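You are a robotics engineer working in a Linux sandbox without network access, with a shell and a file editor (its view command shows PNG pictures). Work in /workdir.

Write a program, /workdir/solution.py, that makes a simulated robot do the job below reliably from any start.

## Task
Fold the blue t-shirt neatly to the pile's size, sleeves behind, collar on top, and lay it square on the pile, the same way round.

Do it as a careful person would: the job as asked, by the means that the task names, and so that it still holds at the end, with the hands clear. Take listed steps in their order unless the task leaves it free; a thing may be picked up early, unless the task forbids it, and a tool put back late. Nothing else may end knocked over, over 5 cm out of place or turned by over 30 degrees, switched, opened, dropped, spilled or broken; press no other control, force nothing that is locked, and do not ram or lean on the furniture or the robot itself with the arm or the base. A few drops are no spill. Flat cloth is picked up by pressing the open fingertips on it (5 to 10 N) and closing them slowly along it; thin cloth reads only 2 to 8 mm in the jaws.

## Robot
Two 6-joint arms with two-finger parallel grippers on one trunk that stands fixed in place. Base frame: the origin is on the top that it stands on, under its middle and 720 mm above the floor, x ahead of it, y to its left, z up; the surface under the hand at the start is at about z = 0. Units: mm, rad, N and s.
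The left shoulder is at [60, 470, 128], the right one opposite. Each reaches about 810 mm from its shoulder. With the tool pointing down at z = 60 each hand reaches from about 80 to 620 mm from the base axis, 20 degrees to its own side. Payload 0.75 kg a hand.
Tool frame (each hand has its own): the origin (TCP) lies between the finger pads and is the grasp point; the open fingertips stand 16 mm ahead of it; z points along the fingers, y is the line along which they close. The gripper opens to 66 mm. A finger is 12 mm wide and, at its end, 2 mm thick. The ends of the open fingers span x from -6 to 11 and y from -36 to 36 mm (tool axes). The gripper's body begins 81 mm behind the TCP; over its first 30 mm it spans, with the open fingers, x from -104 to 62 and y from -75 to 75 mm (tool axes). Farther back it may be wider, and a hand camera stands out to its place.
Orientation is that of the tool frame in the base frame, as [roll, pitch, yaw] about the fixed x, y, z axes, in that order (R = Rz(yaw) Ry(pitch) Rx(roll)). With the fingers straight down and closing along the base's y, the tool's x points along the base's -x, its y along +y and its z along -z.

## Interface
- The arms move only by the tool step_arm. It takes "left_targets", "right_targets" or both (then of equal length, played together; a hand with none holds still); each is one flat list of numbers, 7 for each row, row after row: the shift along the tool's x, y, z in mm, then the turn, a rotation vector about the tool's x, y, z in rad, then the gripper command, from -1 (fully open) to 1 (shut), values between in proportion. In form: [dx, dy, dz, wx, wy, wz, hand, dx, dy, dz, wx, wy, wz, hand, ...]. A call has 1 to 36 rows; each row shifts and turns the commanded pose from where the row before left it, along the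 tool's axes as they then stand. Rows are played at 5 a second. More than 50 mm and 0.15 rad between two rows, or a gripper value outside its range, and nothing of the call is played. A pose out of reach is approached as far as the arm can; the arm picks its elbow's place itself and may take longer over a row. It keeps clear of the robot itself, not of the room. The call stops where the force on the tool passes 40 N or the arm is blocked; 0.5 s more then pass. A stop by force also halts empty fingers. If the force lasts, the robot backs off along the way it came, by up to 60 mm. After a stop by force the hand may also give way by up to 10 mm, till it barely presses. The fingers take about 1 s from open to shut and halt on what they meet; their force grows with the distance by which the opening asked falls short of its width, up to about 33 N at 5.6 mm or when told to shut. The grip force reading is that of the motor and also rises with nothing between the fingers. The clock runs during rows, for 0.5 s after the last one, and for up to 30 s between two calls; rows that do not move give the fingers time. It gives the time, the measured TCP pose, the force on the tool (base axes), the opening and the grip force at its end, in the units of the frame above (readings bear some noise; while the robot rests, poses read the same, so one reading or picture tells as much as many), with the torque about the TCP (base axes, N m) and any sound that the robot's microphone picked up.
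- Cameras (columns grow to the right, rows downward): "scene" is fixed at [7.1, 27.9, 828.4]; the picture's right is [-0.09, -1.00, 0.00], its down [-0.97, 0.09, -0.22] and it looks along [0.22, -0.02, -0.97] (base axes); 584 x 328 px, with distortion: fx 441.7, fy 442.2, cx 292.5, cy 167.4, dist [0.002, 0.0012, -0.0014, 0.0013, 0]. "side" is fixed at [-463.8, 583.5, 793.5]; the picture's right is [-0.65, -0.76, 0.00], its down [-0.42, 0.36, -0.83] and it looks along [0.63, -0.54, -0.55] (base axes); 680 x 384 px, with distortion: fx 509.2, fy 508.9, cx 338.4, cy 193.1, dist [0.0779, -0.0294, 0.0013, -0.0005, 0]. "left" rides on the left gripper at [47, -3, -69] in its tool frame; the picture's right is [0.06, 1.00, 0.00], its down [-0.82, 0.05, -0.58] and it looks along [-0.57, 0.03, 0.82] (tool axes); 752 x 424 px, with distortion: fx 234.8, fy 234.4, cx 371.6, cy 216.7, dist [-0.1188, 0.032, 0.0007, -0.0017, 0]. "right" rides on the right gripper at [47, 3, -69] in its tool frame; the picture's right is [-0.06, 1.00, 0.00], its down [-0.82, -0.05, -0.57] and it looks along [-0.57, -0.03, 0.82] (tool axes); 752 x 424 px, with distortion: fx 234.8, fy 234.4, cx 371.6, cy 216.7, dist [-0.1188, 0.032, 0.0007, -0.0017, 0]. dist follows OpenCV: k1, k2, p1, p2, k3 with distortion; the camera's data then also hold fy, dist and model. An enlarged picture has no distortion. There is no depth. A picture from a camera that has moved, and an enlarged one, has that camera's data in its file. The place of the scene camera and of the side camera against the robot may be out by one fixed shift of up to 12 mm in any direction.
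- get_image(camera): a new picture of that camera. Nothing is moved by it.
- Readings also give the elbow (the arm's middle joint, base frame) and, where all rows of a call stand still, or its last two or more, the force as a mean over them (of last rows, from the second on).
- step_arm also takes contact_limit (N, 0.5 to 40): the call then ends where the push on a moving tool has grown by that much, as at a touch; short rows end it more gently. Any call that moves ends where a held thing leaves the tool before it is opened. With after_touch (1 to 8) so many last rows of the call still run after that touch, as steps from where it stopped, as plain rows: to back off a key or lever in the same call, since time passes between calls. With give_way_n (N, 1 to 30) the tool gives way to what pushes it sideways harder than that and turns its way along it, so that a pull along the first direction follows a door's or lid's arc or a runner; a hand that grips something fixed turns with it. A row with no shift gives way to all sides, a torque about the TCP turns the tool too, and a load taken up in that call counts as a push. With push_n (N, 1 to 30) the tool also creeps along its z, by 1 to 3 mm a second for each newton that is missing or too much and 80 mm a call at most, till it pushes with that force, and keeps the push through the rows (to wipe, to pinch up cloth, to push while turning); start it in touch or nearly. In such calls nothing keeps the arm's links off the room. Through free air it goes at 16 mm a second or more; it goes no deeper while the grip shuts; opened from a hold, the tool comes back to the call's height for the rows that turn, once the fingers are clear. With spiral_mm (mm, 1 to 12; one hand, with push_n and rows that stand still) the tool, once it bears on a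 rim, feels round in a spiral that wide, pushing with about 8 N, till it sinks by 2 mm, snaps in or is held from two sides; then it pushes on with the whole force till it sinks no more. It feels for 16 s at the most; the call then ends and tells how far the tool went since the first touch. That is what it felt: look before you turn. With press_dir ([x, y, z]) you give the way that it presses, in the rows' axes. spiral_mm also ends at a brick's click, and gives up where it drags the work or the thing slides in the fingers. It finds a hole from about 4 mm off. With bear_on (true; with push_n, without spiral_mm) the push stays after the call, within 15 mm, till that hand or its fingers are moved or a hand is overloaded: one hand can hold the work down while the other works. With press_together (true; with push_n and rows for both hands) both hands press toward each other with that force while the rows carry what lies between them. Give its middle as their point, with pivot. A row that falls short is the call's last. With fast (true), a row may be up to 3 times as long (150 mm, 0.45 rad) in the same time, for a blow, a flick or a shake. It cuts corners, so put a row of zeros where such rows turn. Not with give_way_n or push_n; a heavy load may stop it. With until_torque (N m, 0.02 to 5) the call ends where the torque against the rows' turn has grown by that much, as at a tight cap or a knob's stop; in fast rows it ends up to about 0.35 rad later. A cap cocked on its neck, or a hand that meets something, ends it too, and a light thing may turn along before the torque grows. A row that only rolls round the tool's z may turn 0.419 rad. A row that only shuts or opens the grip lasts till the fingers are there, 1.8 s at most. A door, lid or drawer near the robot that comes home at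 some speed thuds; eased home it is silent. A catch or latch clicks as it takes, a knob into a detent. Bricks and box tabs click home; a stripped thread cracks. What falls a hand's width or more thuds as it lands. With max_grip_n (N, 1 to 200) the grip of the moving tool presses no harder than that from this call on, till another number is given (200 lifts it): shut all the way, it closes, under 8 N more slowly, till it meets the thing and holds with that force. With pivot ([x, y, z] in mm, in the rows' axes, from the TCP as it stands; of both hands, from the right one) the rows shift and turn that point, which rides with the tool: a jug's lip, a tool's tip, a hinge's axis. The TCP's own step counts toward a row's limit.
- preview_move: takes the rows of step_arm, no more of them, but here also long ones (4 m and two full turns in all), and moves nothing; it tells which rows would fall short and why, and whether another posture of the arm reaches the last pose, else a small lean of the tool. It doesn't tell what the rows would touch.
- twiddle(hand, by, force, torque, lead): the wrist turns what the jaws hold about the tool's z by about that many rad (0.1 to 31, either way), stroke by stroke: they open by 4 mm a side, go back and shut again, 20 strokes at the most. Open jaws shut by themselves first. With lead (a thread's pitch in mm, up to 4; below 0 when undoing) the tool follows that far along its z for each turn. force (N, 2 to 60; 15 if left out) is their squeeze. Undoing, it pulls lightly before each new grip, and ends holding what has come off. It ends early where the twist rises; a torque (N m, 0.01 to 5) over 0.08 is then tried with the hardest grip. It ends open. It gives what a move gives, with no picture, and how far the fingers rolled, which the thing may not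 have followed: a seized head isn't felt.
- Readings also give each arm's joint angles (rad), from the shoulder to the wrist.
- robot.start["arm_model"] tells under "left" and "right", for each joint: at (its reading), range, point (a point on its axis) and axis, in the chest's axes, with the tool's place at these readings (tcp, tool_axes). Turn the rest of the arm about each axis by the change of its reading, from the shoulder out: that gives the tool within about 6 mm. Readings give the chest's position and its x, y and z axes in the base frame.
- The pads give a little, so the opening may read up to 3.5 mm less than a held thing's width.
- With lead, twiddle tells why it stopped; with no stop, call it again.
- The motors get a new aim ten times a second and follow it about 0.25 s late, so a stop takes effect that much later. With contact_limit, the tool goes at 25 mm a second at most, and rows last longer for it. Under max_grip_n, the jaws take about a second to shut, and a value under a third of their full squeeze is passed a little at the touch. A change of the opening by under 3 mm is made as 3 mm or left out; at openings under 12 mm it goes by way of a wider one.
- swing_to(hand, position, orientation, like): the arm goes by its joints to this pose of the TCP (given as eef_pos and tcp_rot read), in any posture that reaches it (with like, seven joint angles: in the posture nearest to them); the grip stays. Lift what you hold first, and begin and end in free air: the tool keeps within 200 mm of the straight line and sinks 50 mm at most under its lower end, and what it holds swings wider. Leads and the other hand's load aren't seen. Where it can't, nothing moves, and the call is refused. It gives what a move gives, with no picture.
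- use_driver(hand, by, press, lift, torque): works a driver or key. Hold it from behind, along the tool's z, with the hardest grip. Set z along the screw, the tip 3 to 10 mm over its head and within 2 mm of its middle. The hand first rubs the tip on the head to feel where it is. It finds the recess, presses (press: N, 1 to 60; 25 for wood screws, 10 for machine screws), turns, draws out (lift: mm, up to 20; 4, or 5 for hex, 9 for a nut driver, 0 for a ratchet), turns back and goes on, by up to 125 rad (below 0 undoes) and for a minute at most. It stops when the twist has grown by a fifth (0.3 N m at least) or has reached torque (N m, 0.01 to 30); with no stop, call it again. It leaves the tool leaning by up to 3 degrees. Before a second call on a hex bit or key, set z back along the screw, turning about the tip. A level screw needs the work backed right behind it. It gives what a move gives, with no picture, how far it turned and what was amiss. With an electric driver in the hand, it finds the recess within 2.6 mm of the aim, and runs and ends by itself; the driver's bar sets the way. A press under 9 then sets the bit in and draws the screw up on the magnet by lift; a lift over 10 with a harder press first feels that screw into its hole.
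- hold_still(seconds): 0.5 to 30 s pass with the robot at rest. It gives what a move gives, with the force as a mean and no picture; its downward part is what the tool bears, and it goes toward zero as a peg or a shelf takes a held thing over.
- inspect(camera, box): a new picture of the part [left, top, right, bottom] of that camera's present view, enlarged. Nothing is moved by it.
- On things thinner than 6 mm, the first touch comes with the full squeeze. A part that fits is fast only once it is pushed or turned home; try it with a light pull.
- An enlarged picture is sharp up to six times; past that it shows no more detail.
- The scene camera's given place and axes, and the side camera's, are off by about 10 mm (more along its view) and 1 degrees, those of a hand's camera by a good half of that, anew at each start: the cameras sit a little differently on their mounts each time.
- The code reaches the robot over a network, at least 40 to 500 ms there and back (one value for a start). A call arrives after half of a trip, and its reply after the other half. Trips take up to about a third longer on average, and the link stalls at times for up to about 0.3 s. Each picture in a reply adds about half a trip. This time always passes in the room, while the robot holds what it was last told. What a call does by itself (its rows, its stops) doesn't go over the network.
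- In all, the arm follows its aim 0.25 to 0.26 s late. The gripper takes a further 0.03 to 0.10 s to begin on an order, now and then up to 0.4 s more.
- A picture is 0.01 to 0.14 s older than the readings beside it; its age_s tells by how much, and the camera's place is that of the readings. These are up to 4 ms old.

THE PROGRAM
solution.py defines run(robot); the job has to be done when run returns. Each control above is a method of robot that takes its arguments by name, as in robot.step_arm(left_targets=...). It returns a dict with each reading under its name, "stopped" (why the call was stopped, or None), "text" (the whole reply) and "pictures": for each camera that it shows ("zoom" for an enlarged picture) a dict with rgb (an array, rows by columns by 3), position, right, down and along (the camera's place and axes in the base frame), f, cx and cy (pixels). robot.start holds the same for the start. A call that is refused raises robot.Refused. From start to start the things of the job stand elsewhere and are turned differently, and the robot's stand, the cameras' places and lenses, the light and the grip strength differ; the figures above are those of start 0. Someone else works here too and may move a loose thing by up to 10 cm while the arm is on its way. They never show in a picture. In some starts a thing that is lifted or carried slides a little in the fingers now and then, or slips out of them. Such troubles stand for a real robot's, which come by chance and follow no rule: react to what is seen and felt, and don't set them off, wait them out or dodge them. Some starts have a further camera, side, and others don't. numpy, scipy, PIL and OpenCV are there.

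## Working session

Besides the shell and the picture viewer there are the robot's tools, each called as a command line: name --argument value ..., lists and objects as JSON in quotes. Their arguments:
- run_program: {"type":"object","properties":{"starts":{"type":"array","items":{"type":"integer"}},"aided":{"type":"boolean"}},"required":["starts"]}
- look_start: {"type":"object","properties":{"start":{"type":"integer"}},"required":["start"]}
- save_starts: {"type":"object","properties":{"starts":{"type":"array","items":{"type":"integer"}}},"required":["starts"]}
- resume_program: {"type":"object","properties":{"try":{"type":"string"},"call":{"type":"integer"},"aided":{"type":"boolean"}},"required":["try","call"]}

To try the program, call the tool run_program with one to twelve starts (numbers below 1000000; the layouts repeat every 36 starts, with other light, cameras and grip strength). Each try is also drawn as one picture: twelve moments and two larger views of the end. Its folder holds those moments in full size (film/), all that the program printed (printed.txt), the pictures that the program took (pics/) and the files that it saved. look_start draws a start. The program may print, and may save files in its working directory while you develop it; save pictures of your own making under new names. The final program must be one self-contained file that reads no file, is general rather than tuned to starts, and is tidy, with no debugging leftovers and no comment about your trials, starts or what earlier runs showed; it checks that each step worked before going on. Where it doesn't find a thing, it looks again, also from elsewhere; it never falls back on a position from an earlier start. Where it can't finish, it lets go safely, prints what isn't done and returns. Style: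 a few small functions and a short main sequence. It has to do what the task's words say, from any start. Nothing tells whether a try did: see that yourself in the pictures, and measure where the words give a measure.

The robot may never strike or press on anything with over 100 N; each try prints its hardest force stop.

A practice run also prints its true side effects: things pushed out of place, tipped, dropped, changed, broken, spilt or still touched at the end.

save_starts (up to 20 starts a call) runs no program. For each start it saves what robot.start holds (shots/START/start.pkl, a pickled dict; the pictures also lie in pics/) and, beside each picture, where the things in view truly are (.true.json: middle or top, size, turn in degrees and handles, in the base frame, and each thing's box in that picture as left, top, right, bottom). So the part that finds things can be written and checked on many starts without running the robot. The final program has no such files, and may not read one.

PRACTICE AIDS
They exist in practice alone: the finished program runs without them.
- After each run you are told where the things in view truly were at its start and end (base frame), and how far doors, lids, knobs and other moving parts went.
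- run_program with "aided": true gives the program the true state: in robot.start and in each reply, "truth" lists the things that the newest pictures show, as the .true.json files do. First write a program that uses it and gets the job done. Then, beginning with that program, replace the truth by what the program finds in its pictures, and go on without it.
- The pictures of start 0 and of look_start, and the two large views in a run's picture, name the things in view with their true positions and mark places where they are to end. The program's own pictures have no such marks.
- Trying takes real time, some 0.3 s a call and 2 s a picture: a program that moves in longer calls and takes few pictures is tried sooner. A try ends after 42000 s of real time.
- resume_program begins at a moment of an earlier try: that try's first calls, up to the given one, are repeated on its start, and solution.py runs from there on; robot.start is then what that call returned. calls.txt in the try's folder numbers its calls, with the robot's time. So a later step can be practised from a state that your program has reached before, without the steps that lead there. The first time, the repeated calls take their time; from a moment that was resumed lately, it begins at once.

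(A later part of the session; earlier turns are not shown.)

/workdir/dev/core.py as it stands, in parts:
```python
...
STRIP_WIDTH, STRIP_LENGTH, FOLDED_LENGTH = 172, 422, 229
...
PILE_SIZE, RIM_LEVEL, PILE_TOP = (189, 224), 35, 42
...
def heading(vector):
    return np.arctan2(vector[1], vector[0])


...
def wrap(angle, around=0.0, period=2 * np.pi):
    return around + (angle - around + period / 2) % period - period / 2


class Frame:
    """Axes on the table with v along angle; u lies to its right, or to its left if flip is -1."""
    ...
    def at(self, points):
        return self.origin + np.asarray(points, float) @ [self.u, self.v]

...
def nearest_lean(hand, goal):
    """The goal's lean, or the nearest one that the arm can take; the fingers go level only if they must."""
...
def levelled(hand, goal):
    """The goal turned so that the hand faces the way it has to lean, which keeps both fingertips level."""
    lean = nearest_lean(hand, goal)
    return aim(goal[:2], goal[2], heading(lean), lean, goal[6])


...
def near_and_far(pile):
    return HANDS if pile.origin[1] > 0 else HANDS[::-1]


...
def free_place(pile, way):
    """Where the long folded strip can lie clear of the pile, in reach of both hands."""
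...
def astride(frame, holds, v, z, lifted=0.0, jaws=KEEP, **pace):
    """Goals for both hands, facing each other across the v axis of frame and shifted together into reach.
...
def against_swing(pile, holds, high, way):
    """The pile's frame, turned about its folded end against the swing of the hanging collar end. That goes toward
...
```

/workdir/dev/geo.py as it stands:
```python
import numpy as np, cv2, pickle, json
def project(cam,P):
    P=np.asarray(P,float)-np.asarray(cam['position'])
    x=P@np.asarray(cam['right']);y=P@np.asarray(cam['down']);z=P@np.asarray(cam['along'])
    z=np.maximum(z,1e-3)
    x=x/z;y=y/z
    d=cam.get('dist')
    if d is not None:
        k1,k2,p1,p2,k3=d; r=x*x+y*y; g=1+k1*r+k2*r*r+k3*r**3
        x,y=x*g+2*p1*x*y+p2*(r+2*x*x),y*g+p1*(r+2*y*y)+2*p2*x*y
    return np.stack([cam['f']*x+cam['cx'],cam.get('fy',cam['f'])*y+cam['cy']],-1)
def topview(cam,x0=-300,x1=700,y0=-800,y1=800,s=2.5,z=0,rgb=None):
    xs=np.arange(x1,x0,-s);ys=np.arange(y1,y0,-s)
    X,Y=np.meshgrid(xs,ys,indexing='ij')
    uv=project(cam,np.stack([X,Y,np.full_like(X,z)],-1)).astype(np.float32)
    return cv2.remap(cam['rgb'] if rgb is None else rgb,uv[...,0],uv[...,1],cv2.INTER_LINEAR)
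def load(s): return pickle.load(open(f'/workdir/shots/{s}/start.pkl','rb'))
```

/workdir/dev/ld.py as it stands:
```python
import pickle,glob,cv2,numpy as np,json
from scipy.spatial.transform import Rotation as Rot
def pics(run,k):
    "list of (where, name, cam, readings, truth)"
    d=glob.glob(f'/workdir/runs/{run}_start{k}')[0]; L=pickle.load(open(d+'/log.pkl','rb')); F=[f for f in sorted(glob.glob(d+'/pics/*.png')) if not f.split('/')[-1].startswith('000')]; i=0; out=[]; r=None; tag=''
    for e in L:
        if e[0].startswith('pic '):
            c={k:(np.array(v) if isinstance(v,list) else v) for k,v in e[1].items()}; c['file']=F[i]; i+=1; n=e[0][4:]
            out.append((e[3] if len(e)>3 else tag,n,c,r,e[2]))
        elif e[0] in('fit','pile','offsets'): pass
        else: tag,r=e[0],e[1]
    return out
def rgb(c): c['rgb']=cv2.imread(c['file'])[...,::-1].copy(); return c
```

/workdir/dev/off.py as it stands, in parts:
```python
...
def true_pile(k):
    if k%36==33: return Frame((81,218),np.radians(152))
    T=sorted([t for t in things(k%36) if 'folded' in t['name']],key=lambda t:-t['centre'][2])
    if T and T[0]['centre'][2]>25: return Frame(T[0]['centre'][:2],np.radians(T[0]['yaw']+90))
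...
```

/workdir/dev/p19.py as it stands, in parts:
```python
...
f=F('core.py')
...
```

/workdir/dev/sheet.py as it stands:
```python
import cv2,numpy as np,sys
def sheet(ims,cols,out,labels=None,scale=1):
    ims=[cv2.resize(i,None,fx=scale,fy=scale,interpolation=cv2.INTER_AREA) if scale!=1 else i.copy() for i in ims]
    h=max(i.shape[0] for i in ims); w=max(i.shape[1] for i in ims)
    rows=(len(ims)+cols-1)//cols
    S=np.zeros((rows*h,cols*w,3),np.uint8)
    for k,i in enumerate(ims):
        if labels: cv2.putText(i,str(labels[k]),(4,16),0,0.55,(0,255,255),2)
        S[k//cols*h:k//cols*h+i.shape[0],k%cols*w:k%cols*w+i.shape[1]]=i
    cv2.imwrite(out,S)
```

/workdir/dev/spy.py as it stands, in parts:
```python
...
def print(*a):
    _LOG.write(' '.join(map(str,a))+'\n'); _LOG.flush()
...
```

View /workdir/view/a.png

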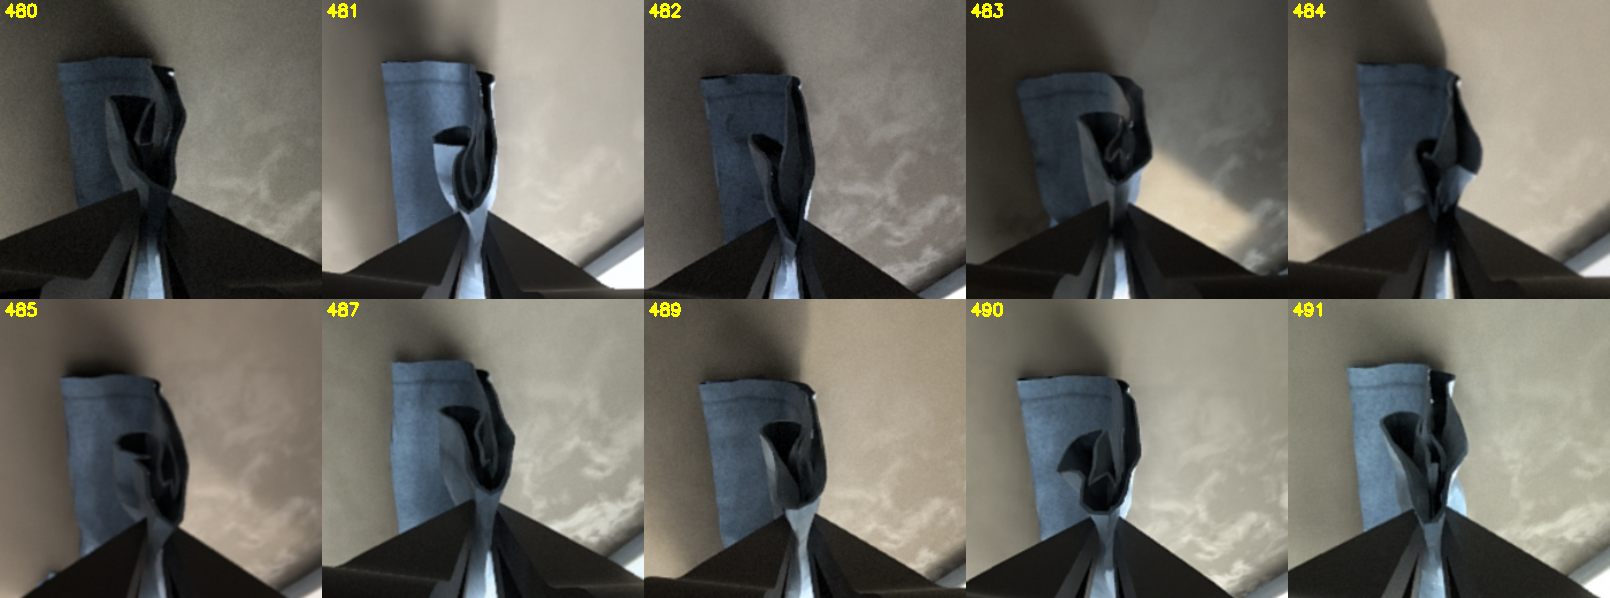

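```bash
cd /workdir/dev; cat > ls2.py <<'EOF'
# per layout: leans (inward, along v) of far and near hand during lift and carry
from off import *
for L in range(36):
    pile=true_pile(L)
    way=1 if pile.origin[1]>0 else -1
    strip=free_place(pile,way); fold=Frame(strip.at((0,231)),heading(-strip.v))
    near,far=near_and_far(pile); half=42.5-1.25*way
    for lean in (0.31,0.37,0.43,0.49,0.55):
        holds={far:(-half,.89),near:(half,lean)}; goals=astride(fold,holds,0,32,jaws=62)
        if abs(wrap(levelled(near,goals[near])[3]-goals[near][3]))<.1: break
    high=PILE_TOP+FOLDED_LENGTH+14
    p2=against_swing(pile,holds,high,way)
    first,last,turn=fold.at((0,110 if p2.v[0]>0 else 0)),p2.at((0,118)),wrap(p2.angle-fold.angle)
    s=''
    for F,v,z,l in [(fold,0,32,0),(fold,10,82,0)]+[(Frame(first+(last-first)*q,fold.angle+turn*q),0,high,q) for q in np.linspace(0,1,5)]:
        g=astride(F,holds,v,z,l); f,n=nearest_lean(far,g[far]),nearest_lean(near,g[near])
        s+=' | %3d %3d %3d %3d'%tuple(100*np.array([f@F.u,f@F.v,-n@F.u,n@F.v]))
    print('AB'[way>0],'L%2d'%L,np.int32(fold.origin),'%.2f'%lean,s)
EOF
python3 ls2.py | sort
```

```text
A L 0 [305 157] 0.37  |  89   0  37   0 |  89   0  38   0 |  90  28  49  -6 |  98  11  41   0 |  99   0  47   0 | 104   0  52   0 | 108   0  56   0
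A L 1 [299 137] 0.31  |  89   0  31   0 |  89   0  31   0 |  91  30  40  -4 |  94   2  36   0 |  99   0  41   0 | 104   0  46   0 | 109   0  51   0
A L 2 [296 127] 0.31  |  89   0  31   0 |  89   0  31   0 |  89  32  36  -3 |  99  13  36   0 |  99   0  41   0 | 104   0  46   0 | 109   0  51   0
A L 3 [282  82] 0.31  |  89   0  31   0 |  89   0  31   0 |  92  39  31   0 | 102  30  36   0 | 111  22  41   0 | 120  19  46   0 | 123  40  50   0
A L 6 [296 127] 0.31  |  89   0  31   0 |  89   0  31   0 |  89  32  36  -3 |  98  10  35   0 |  99   0  41   0 | 104   0  46   0 | 108   0  51   0
A L 7 [290 107] 0.31  |  89   0  31   0 |  89   0  31   0 |  92  35  31   0 |  99  12  36   0 |  98   0  41   0 | 104   0  46   0 | 109   0  51   0
A L 8 [294 122] 0.31  |  89   0  31   0 |  89   0  31   0 |  92  32  35   0 |  95   1  36   0 |  99   0  41   0 | 104   0  46   0 | 109   0  51   0
A L12 [290 107] 0.31  |  89   0  31   0 |  89   0  31   0 |  92  35  31   0 |  99  25  35   0 | 105  17  41   0 | 112  11  46   0 | 121   9  51   0
A L13 [302 147] 0.31  |  89   0  31   0 |  89   0  31   0 |  90  29  44  -5 |  94   0  36   0 |  99   0  41   0 | 104   0  46   0 | 109   0  51   0
A L14 [288 102] 0.31  |  89   0  31   0 |  89   0  31   0 |  92  36  31   0 |  96   3  36   0 |  98   0  41   0 | 104   0  46   0 | 109   0  51   0
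A L15 [294 122] 0.31  |  89   0  31   0 |  89   0  31   0 |  92  32  35   0 |  99  17  36   0 | 101   5  41   0 | 103   0  46   0 | 111   0  51   0
A L16 [294 122] 0.31  |  89   0  31   0 |  89   0  31   0 |  92  32  35   0 |  97  31  36   0 | 110  29  41   0 | 120  31  46   0 | 116  56  51   0
A L17 [293 117] 0.31  |  89   0  31   0 |  89   0  31   0 |  90  33  33   0 |  94   0  36   0 |  99   0  41   0 | 104   0  46   0 | 109   0  51   0
A L19 [287  97] 0.31  |  89   0  31   0 |  89   0  31   0 |  90  37  31   0 | 101  36  36   0 | 112  36  41   0 | 122  42  46   0 | 100  83  51   0
A L21 [291 112] 0.31  |  89   0  31   0 |  89   0  31   0 |  96  34  31   0 | 102  38  36   0 | 113  43  41   0 | 115  58  46   0 | 101 106  51   0
A L22 [294 122] 0.31  |  89   0  31   0 |  89   0  31   0 |  92  32  35   0 |  97   5  35   0 |  99   0  41   0 | 104   0  46   0 | 109   0  51   0
A L23 [279  72] 0.31  |  89   0  31   0 |  89   0  31   0 |  91  41  31   0 | 100  20  36   0 | 101   5  41   0 | 104   0  46   0 | 109   0  51   0
A L24 [285  92] 0.31  |  89   0  31   0 |  89   0  31   0 |  91  37  31   0 |  99  17  36   0 |  99   1  41   0 | 104   0  46   0 | 108   0  51   0
A L25 [281  77] 0.31  |  89   0  31   0 |  89   0  31   0 |  90  40  31   0 |  94   0  36   0 |  99   0  41   0 | 104   0  46   0 | 109   0  51   0
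A L34 [312 182] 0.43  |  89   0  49  -4 |  89   0  48  -7 |  91  25  59  -8 |  94   0  48   0 |  99   0  53   0 | 104   0  58   0 | 109   0  62   0
A L35 [299 137] 0.31  |  89   0  31   0 |  89   0  31   0 |  91  30  40  -4 |  94   0  36   0 |  99   0  41   0 | 104   0  46   0 | 109   0  51   0
B L 4 [ 289 -100] 0.31  |  89   0  31   0 |  89   0  33   3 |  76 -32  57  32 |  94   0  36   0 |  99   0  41   0 | 104   0  46   0 | 108   0  50   0
B L 5 [ 289 -135] 0.49  |  89   0  50   4 |  89   0  54  13 |  70 -28  68  43 |  94   0  54   0 |  99   0  59   0 | 103   0  63   0 | 102  35  69   0
B L 9 [ 289 -125] 0.43  |  89   0  44   1 |  89   0  48  10 |  71 -29  62  41 |  94   0  48   0 |  98   0  53   0 | 104   0  58   0 | 109   0  63   0
B L10 [289 -65] 0.31  |  89   0  31   0 |  89   0  31   0 |  81 -38  45  22 |  96  -8  36   0 |  98   0  41   0 | 104   0  46   0 | 109   0  51   0
B L11 [289 -65] 0.31  |  89   0  31   0 |  89   0  31   0 |  81 -38  45  22 |  93  -6  36   0 |  99   0  41   0 | 104   0  46   0 | 108   0  51   0
B L18 [ 289 -140] 0.55  |  89   0  55   5 |  89   0  58  14 |  70 -28  73  43 |  94  -1  60   0 |  99   0  65   0 | 104   0  70   0 | 109   0  75   0
B L20 [289 -65] 0.31  |  89   0  31   0 |  89   0  31   0 |  81 -38  45  22 |  98 -15  36   0 |  99   0  41   0 | 104   0  46   0 | 109   0  51   0
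B L26 [ 289 -130] 0.49  |  89   0  49   2 |  89   0  52  11 |  74 -30  68  41 |  94   0  54   0 |  99   0  59   0 | 104   0  64   0 | 109   0  68   0
B L27 [ 289 -105] 0.31  |  89   0  31   0 |  89   0  31   6 |  73 -30  55  35 |  92  -2  36   0 |  99   0  41   0 | 104   0  46   0 | 109   0  51   0
B L28 [289 -75] 0.31  |  89   0  31   0 |  89   0  31   0 |  77 -34  54  22 |  96  -4  35   0 |  99   0  41   0 | 104   0  46   0 | 124   6  51   0
B L29 [289 -65] 0.31  |  89   0  31   0 |  89   0  31   0 |  81 -38  45  22 |  97 -21  36   0 | 102  -4  41   0 | 104   0  46   0 | 109   0  51   0
B L30 [289 -90] 0.31  |  89   0  31   0 |  89   0  31   0 |  77 -33  56  28 |  94   0  35   0 |  98   0  41   0 | 104   0  46   0 | 124   7  51   0
B L31 [289 -85] 0.31  |  89   0  31   0 |  89   0  31   0 |  76 -33  55  26 |  94   0  36   0 |  99   0  41   0 | 104   0  46   0 | 108   0  50   0
B L32 [ 289 -140] 0.55  |  89   0  55   5 |  89   0  58  14 |  70 -28  73  43 |  93   0  60   0 |  99   0  65   0 | 104   0  70   0 | 109   0  74   0
B L33 [289 -70] 0.31  |  89   0  31   0 |  89   0  31   0 |  84 -37  54  20 |  94   0  36   0 |  99   0  41   0 | 103   0  46   0 |  85  65  51   0
```

```bash
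cd /workdir/dev; cat > hf3.py <<'EOF'
from off import *
import re
R=[]
for run in sys.argv[1:]:
  for d in sorted(glob.glob(f'/workdir/runs/{run}_*')):
    k=d.split('start')[-1]; T=open(d+'/log.txt').read(); L=pickle.load(open(d+'/log.pkl','rb'))
    f=re.findall(r'TRUTH fold (\[\[.*?\]\])',T); e=re.findall(r'TRUTH end (\[\[.*?\]\])',T)
    if not(f and e): continue
    f=np.array(eval(f[0])); e=np.array(eval(e[0]))
    P=Frame(*[x[1:] for x in L if x[0]=='pile'][-1]); b=int(P.v[0]<0)
    E=[x for x in L if x[0].startswith('lay_on_pile') and 'let_go' not in x[0]]; i=max(i for i,x in enumerate(E) if 'take_strip' in x[0])
    if b: R.append((int(k)%36,run,k,'strip cuffs',f[2],f[3],'neck',f[4,:2],'hem',f[0,:2],f[1,:2],'| end cuffs',e[2],e[3],'neck',e[4,:2],'lift %.1f s'%(E[i+1][1]['clock']-E[i][1]['clock'])))
for r in sorted(R,key=lambda r:r[:3]): print('L%2d'%r[0],*r[1:])
EOF
python3 hf3.py 039 040 041 042 045 047 052
```

```text
L 4 040 292 strip cuffs [-62 146   1] [ 40 144   7] neck [  1 231] hem [ -41 -188] [  46 -178] | end cuffs [-3 45 46] [28 42 62] neck [ 20 113] lift 7.2 s
L 4 045 364 strip cuffs [-79 131   1] [ 32 137  12] neck [ -4 230] hem [ -63 -200] [  28 -182] | end cuffs [ 1 28 46] [30 60 51] neck [ 16 114] lift 6.8 s
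L 5 039 257 strip cuffs [-52 130   1] [ 46 148  15] neck [-19 231] hem [ -44 -189] [  31 -185] | end cuffs [37 68 43] [17 50 53] neck [ -6 114] lift 8.2 s
L 5 040 293 strip cuffs [-52 138   1] [ 45 136  13] neck [-20 228] hem [ -40 -203] [  15 -180] | end cuffs [ 0 58 44] [37 28 74] neck [-20 108] lift 8.0 s
L 5 041 329 strip cuffs [-85 117   1] [ 19 167  13] neck [ 21 231] hem [ -86 -173] [  34 -196] | end cuffs [24 38 47] [-68  64  43] neck [ 17 112] lift 8.1 s
L 5 042 365 strip cuffs [-41 147   1] [ 33 119  12] neck [-53 222] hem [ -47 -211] [  -8 -175] | end cuffs [ 7 67 47] [37 28 64] neck [-45 105] lift 8.0 s
L 5 045 365 strip cuffs [-63 128   1] [ 39 128  15] neck [-19 228] hem [ -59 -205] [  11 -183] | end cuffs [ 3 64 43] [-1 59 59] neck [-23 117] lift 7.9 s
L 5 047 365 strip cuffs [-65 134   1] [ 51 136   9] neck [-13 231] hem [ -33 -199] [  27 -190] | end cuffs [-13  54  43] [29 61 54] neck [  6 113] lift 8.0 s
L 5 047 401 strip cuffs [-63 137   1] [ 27 113  17] neck [-22 229] hem [ -49 -199] [  10 -186] | end cuffs [ 9 62 43] [14 48 62] neck [ -4 112] lift 8.1 s
L 5 052 437 strip cuffs [-65 140   1] [ 45 135  16] neck [-12 232] hem [ -46 -198] [  16 -186] | end cuffs [-13  77  44] [23 53 52] neck [-36 118] lift 7.9 s
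L 5 052 473 strip cuffs [-67 131   1] [ 48 141  11] neck [-16 231] hem [ -49 -199] [  21 -181] | end cuffs [-15  62  43] [32 46 63] neck [-27 114] lift 8.2 s
L 9 042 369 strip cuffs [-68 128   1] [ 23 153  15] neck [ 35 230] hem [-107 -159] [  57 -178] | end cuffs [-4 37 51] [-11  58  66] neck [ 45 109] lift 7.6 s
L 9 045 369 strip cuffs [-64 146   1] [ 46 113  16] neck [ -5 229] hem [ -28 -204] [ -25 -163] | end cuffs [-23  65  42] [48 39 73] neck [  5 119] lift 7.4 s
L10 042 370 strip cuffs [-65 125   1] [ 54 155  14] neck [ -6 230] hem [ -35 -186] [  15 -186] | end cuffs [ 3 57 48] [43 61 65] neck [  1 108] lift 7.2 s
L10 045 370 strip cuffs [-68 137   1] [ 53 139  11] neck [ -7 231] hem [ -27 -196] [  34 -191] | end cuffs [23 36 52] [53 41 66] neck [ 11 103] lift 7.0 s
L10 047 406 strip cuffs [-64 126   1] [ 34 128  19] neck [  0 231] hem [ -50 -187] [  25 -187] | end cuffs [ 4 59 45] [13 46 67] neck [ 22 109] lift 6.7 s
L11 041 335 strip cuffs [-58 138   1] [ 55 147  15] neck [ -7 236] hem [ -57 -183] [  20 -184] | end cuffs [ 7 58 47] [ 0 63 56] neck [ 11 116] lift 6.2 s
L11 045 335 strip cuffs [-60 137   1] [ 66 139   7] neck [ -5 235] hem [ -32 -196] [  12 -183] | end cuffs [ 3 46 45] [48 59 67] neck [-10 112] lift 6.1 s
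L11 047 407 strip cuffs [-55 142   1] [ 62 147  12] neck [ -7 233] hem [ -43 -199] [  11 -180] | end cuffs [ 9 49 43] [38 58 61] neck [  7 117] lift 6.1 s
L18 040 306 strip cuffs [-79 128   1] [ 22 162  14] neck [  7 231] hem [ -57 -177] [  21 -180] | end cuffs [-10  81  46] [ 8 64 52] neck [  2 116] lift 5.8 s
L18 041 342 strip cuffs [-59 145   1] [ 54 145  17] neck [-11 235] hem [ -25 -188] [  35 -171] | end cuffs [ 6 67 43] [40 51 65] neck [-15 106] lift 5.5 s
L18 042 378 strip cuffs [-79 135   1] [ 54 153   5] neck [ -4 237] hem [ -58 -183] [  35 -176] | end cuffs [-4 41 42] [38 67 61] neck [-14 116] lift 5.2 s
L18 045 378 strip cuffs [-69 144   1] [ 52 139   5] neck [ -8 237] hem [ -59 -196] [  10 -176] | end cuffs [-5 44 43] [40 44 66] neck [-41 109] lift 5.2 s
L18 047 306 strip cuffs [-73 132   1] [ 58 145   9] neck [-18 233] hem [ -43 -192] [  15 -175] | end cuffs [-1 60 43] [26 49 66] neck [-28 105] lift 5.7 s
L18 047 378 strip cuffs [-82 128   1] [ 52 151  14] neck [-13 233] hem [ -52 -190] [  28 -170] | end cuffs [-4 65 43] [34 58 66] neck [ -9 115] lift 5.6 s
L18 047 414 strip cuffs [-66 132   1] [ 48 146   9] neck [-10 233] hem [ -46 -193] [  22 -177] | end cuffs [-27  35  45] [33 52 67] neck [-13 103] lift 5.5 s
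L18 052 450 strip cuffs [-62 135   1] [ 48 143  17] neck [-16 234] hem [ -43 -198] [   9 -183] | end cuffs [ 6 79 50] [16 57 56] neck [-31 118] lift 6.1 s
L20 039 272 strip cuffs [-54 133   1] [ 26 156  19] neck [ 13 235] hem [ -14 -175] [  61 -189] | end cuffs [30 50 47] [13 45 43] neck [ 13 111] lift 6.5 s
L20 040 308 strip cuffs [-44 133   1] [ 45 159  11] neck [ 12 232] hem [ -23 -188] [  64 -184] | end cuffs [16 55 56] [ 0 67 47] neck [ 18 111] lift 6.5 s
L20 041 344 strip cuffs [-62 119   1] [ 54 154  10] neck [  6 230] hem [ -24 -184] [  52 -193] | end cuffs [ 1 52 64] [ 4 54 49] neck [  8 109] lift 6.8 s
L20 042 380 strip cuffs [-67 128   1] [ 60 155  10] neck [ -1 231] hem [ -16 -186] [  63 -182] | end cuffs [ 9 22 43] [22 69 47] neck [ 11 113] lift 6.3 s
L20 045 380 strip cuffs [-53 126   1] [ 56 138  20] neck [ -7 231] hem [ -20 -195] [  31 -190] | end cuffs [12 46 44] [15 47 60] neck [  5 103] lift 6.3 s
L20 047 416 strip cuffs [-62 109   1] [ 54 154   8] neck [  4 230] hem [ -19 -189] [  29 -184] | end cuffs [46 49 54] [14 58 65] neck [ 9 97] lift 6.6 s
L26 042 386 strip cuffs [-70 130   1] [ 49 146  14] neck [ -2 227] hem [ -49 -195] [  36 -191] | end cuffs [10 37 43] [40 55 54] neck [  8 109] lift 7.2 s
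L26 045 386 strip cuffs [-76 128   1] [ 48 131   8] neck [ -5 227] hem [ -44 -199] [  35 -191] | end cuffs [20 37 47] [51 44 63] neck [  9 108] lift 7.1 s
L27 039 279 strip cuffs [-48 128   1] [ 49 143  15] neck [ -9 233] hem [ -72 -187] [  46 -180] | end cuffs [ 4 51 43] [27 57 51] neck [-10 114] lift 6.2 s
L27 040 315 strip cuffs [-50 135   2] [ 29 146   9] neck [  8 231] hem [ -49 -185] [  30 -186] | end cuffs [-1 63 44] [-39  56  43] neck [  2 115] lift 6.2 s
L27 041 351 strip cuffs [-70 134   1] [ 21 148  16] neck [  5 232] hem [ -64 -189] [  31 -185] | end cuffs [13 60 46] [13 41 56] neck [ 24 116] lift 6.7 s
L27 042 387 strip cuffs [-56 139   1] [ 61 132  11] neck [-13 233] hem [ -42 -201] [   1 -173] | end cuffs [ 1 57 44] [66 31 66] neck [ -2 115] lift 6.1 s
L27 045 387 strip cuffs [-61 121   1] [ 58 123  11] neck [ -3 231] hem [ -38 -197] [  45 -176] | end cuffs [ 9 40 44] [43 34 72] neck [-11 109] lift 6.1 s
L27 052 423 strip cuffs [-78 134   1] [ 41 150  13] neck [ -4 232] hem [ -31 -188] [  32 -182] | end cuffs [-17  34  45] [19 62 55] neck [  9 108] lift 6.4 s
L28 039 280 strip cuffs [-57 128   1] [ 51 168  16] neck [  2 231] hem [ -35 -183] [  28 -192] | end cuffs [ 7 60 52] [25 74 49] neck [ 25 108] lift 7.9 s
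L28 040 316 strip cuffs [-46 118   1] [ 57 155  12] neck [  7 233] hem [ -25 -188] [  31 -187] | end cuffs [ 8 61 43] [24 61 56] neck [  5 110] lift 7.4 s
L28 041 352 strip cuffs [-62 127   1] [ 62 158  17] neck [  3 233] hem [ -28 -186] [  41 -187] | end cuffs [21 46 45] [ 7 83 55] neck [ -3 117] lift 7.4 s
L28 052 424 strip cuffs [-61 126   1] [ 47 132   9] neck [ -4 231] hem [ -30 -194] [   9 -184] | end cuffs [-9 50 43] [43 42 62] neck [-12 111] lift 7.0 s
L29 039 281 strip cuffs [-53 128   1] [ 39 142  15] neck [  5 231] hem [ -27 -175] [  51 -190] | end cuffs [12 37 42] [ 2 53 43] neck [ -4 110] lift 6.1 s
L29 040 317 strip cuffs [  4 139   1] [ 47 153  23] neck [ 17 232] hem [ -36 -179] [  54 -178] | end cuffs [38 62 43] [11 63 53] neck [  1 118] lift 5.6 s
L29 041 353 strip cuffs [-61 130   1] [ 44 155   9] neck [ 19 231] hem [ -33 -182] [  21 -189] | end cuffs [-11  49  43] [12 72 58] neck [ 17 117] lift 5.7 s
L29 045 317 strip cuffs [-69 122   1] [ 55 140  11] neck [  3 231] hem [ -24 -189] [  48 -184] | end cuffs [-5 51 43] [17 65 52] neck [ 15 120] lift 6.0 s
L29 052 425 strip cuffs [-50 127   1] [ 54 142  11] neck [  4 231] hem [ -26 -191] [  49 -184] | end cuffs [ 9 58 44] [40 51 62] neck [ -7 116] lift 5.5 s
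L30 039 282 strip cuffs [-60 146   1] [ 47 164  15] neck [ 10 233] hem [ -45 -185] [  14 -181] | end cuffs [33 74 44] [ 5 65 59] neck [ 26 109] lift 8.1 s
L30 040 318 strip cuffs [-43 145   1] [ 36 145   5] neck [  7 235] hem [ -58 -184] [  49 -178] | end cuffs [13 62 48] [ 3 56 52] neck [-11 114] lift 8.0 s
L30 041 354 strip cuffs [-60 153   1] [ 70 141   9] neck [ -2 234] hem [ -55 -195] [  17 -173] | end cuffs [ 4 60 44] [ 3 70 65] neck [ 17 113] lift 7.7 s
L30 042 390 strip cuffs [-68 162   1] [ 51 136   7] neck [ -2 233] hem [ -48 -192] [   2 -172] | end cuffs [-27  66  43] [53 50 64] neck [ 15 113] lift 8.0 s
L30 045 390 strip cuffs [-59 146   1] [ 45 132  14] neck [ -6 233] hem [ -61 -199] [  20 -181] | end cuffs [-9 56 47] [-4 61 62] neck [ 10 110] lift 8.4 s
L30 052 426 strip cuffs [-54 148   1] [ 48 134  17] neck [  0 233] hem [ -37 -194] [  30 -174] | end cuffs [-12  54  47] [41 45 69] neck [  6 115] lift 8.0 s
L31 040 319 strip cuffs [-61 148   1] [ 39 154  15] neck [ -3 229] hem [ -37 -194] [  38 -183] | end cuffs [ 3 53 43] [ 5 68 58] neck [ 23 111] lift 6.9 s
L32 041 356 strip cuffs [-78 139   1] [ 36 157   7] neck [ -1 233] hem [ -58 -192] [  27 -188] | end cuffs [12 27 43] [19 59 50] neck [ 16 108] lift 7.7 s
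L32 047 356 strip cuffs [-65 141   1] [ 26 126  19] neck [ -8 233] hem [ -79 -183] [  39 -178] | end cuffs [-16  34  43] [18 38 66] neck [ 19 104] lift 7.3 s
L33 040 321 strip cuffs [-55 140   2] [ 49 148  17] neck [ -9 229] hem [ -53 -200] [  38 -190] | end cuffs [-7 46 53] [34 53 63] neck [  1 109] lift 8.0 s
L33 042 393 strip cuffs [-72 137   2] [ 50 156   7] neck [ -9 230] hem [ -38 -192] [  27 -191] | end cuffs [11 35 45] [12 58 46] neck [  9 106] lift 8.3 s
L33 045 393 strip cuffs [-70 131   1] [ 62 140  10] neck [-12 230] hem [ -49 -202] [  30 -183] | end cuffs [15 33 44] [41 49 54] neck [  8 108] lift 8.0 s
L33 052 429 strip cuffs [-68 129   1] [ 57 143  10] neck [ -7 229] hem [ -42 -201] [  20 -189] | end cuffs [36 45 43] [53 53 64] neck [  8 117] lift 8.0 s
```

```bash
cd /workdir; ls; cmp dev/core.py solution.py && echo same; wc -l solution.py
```

```text
dev
pics
runs
shots
solution.py
start0
view
same
870 solution.py
```

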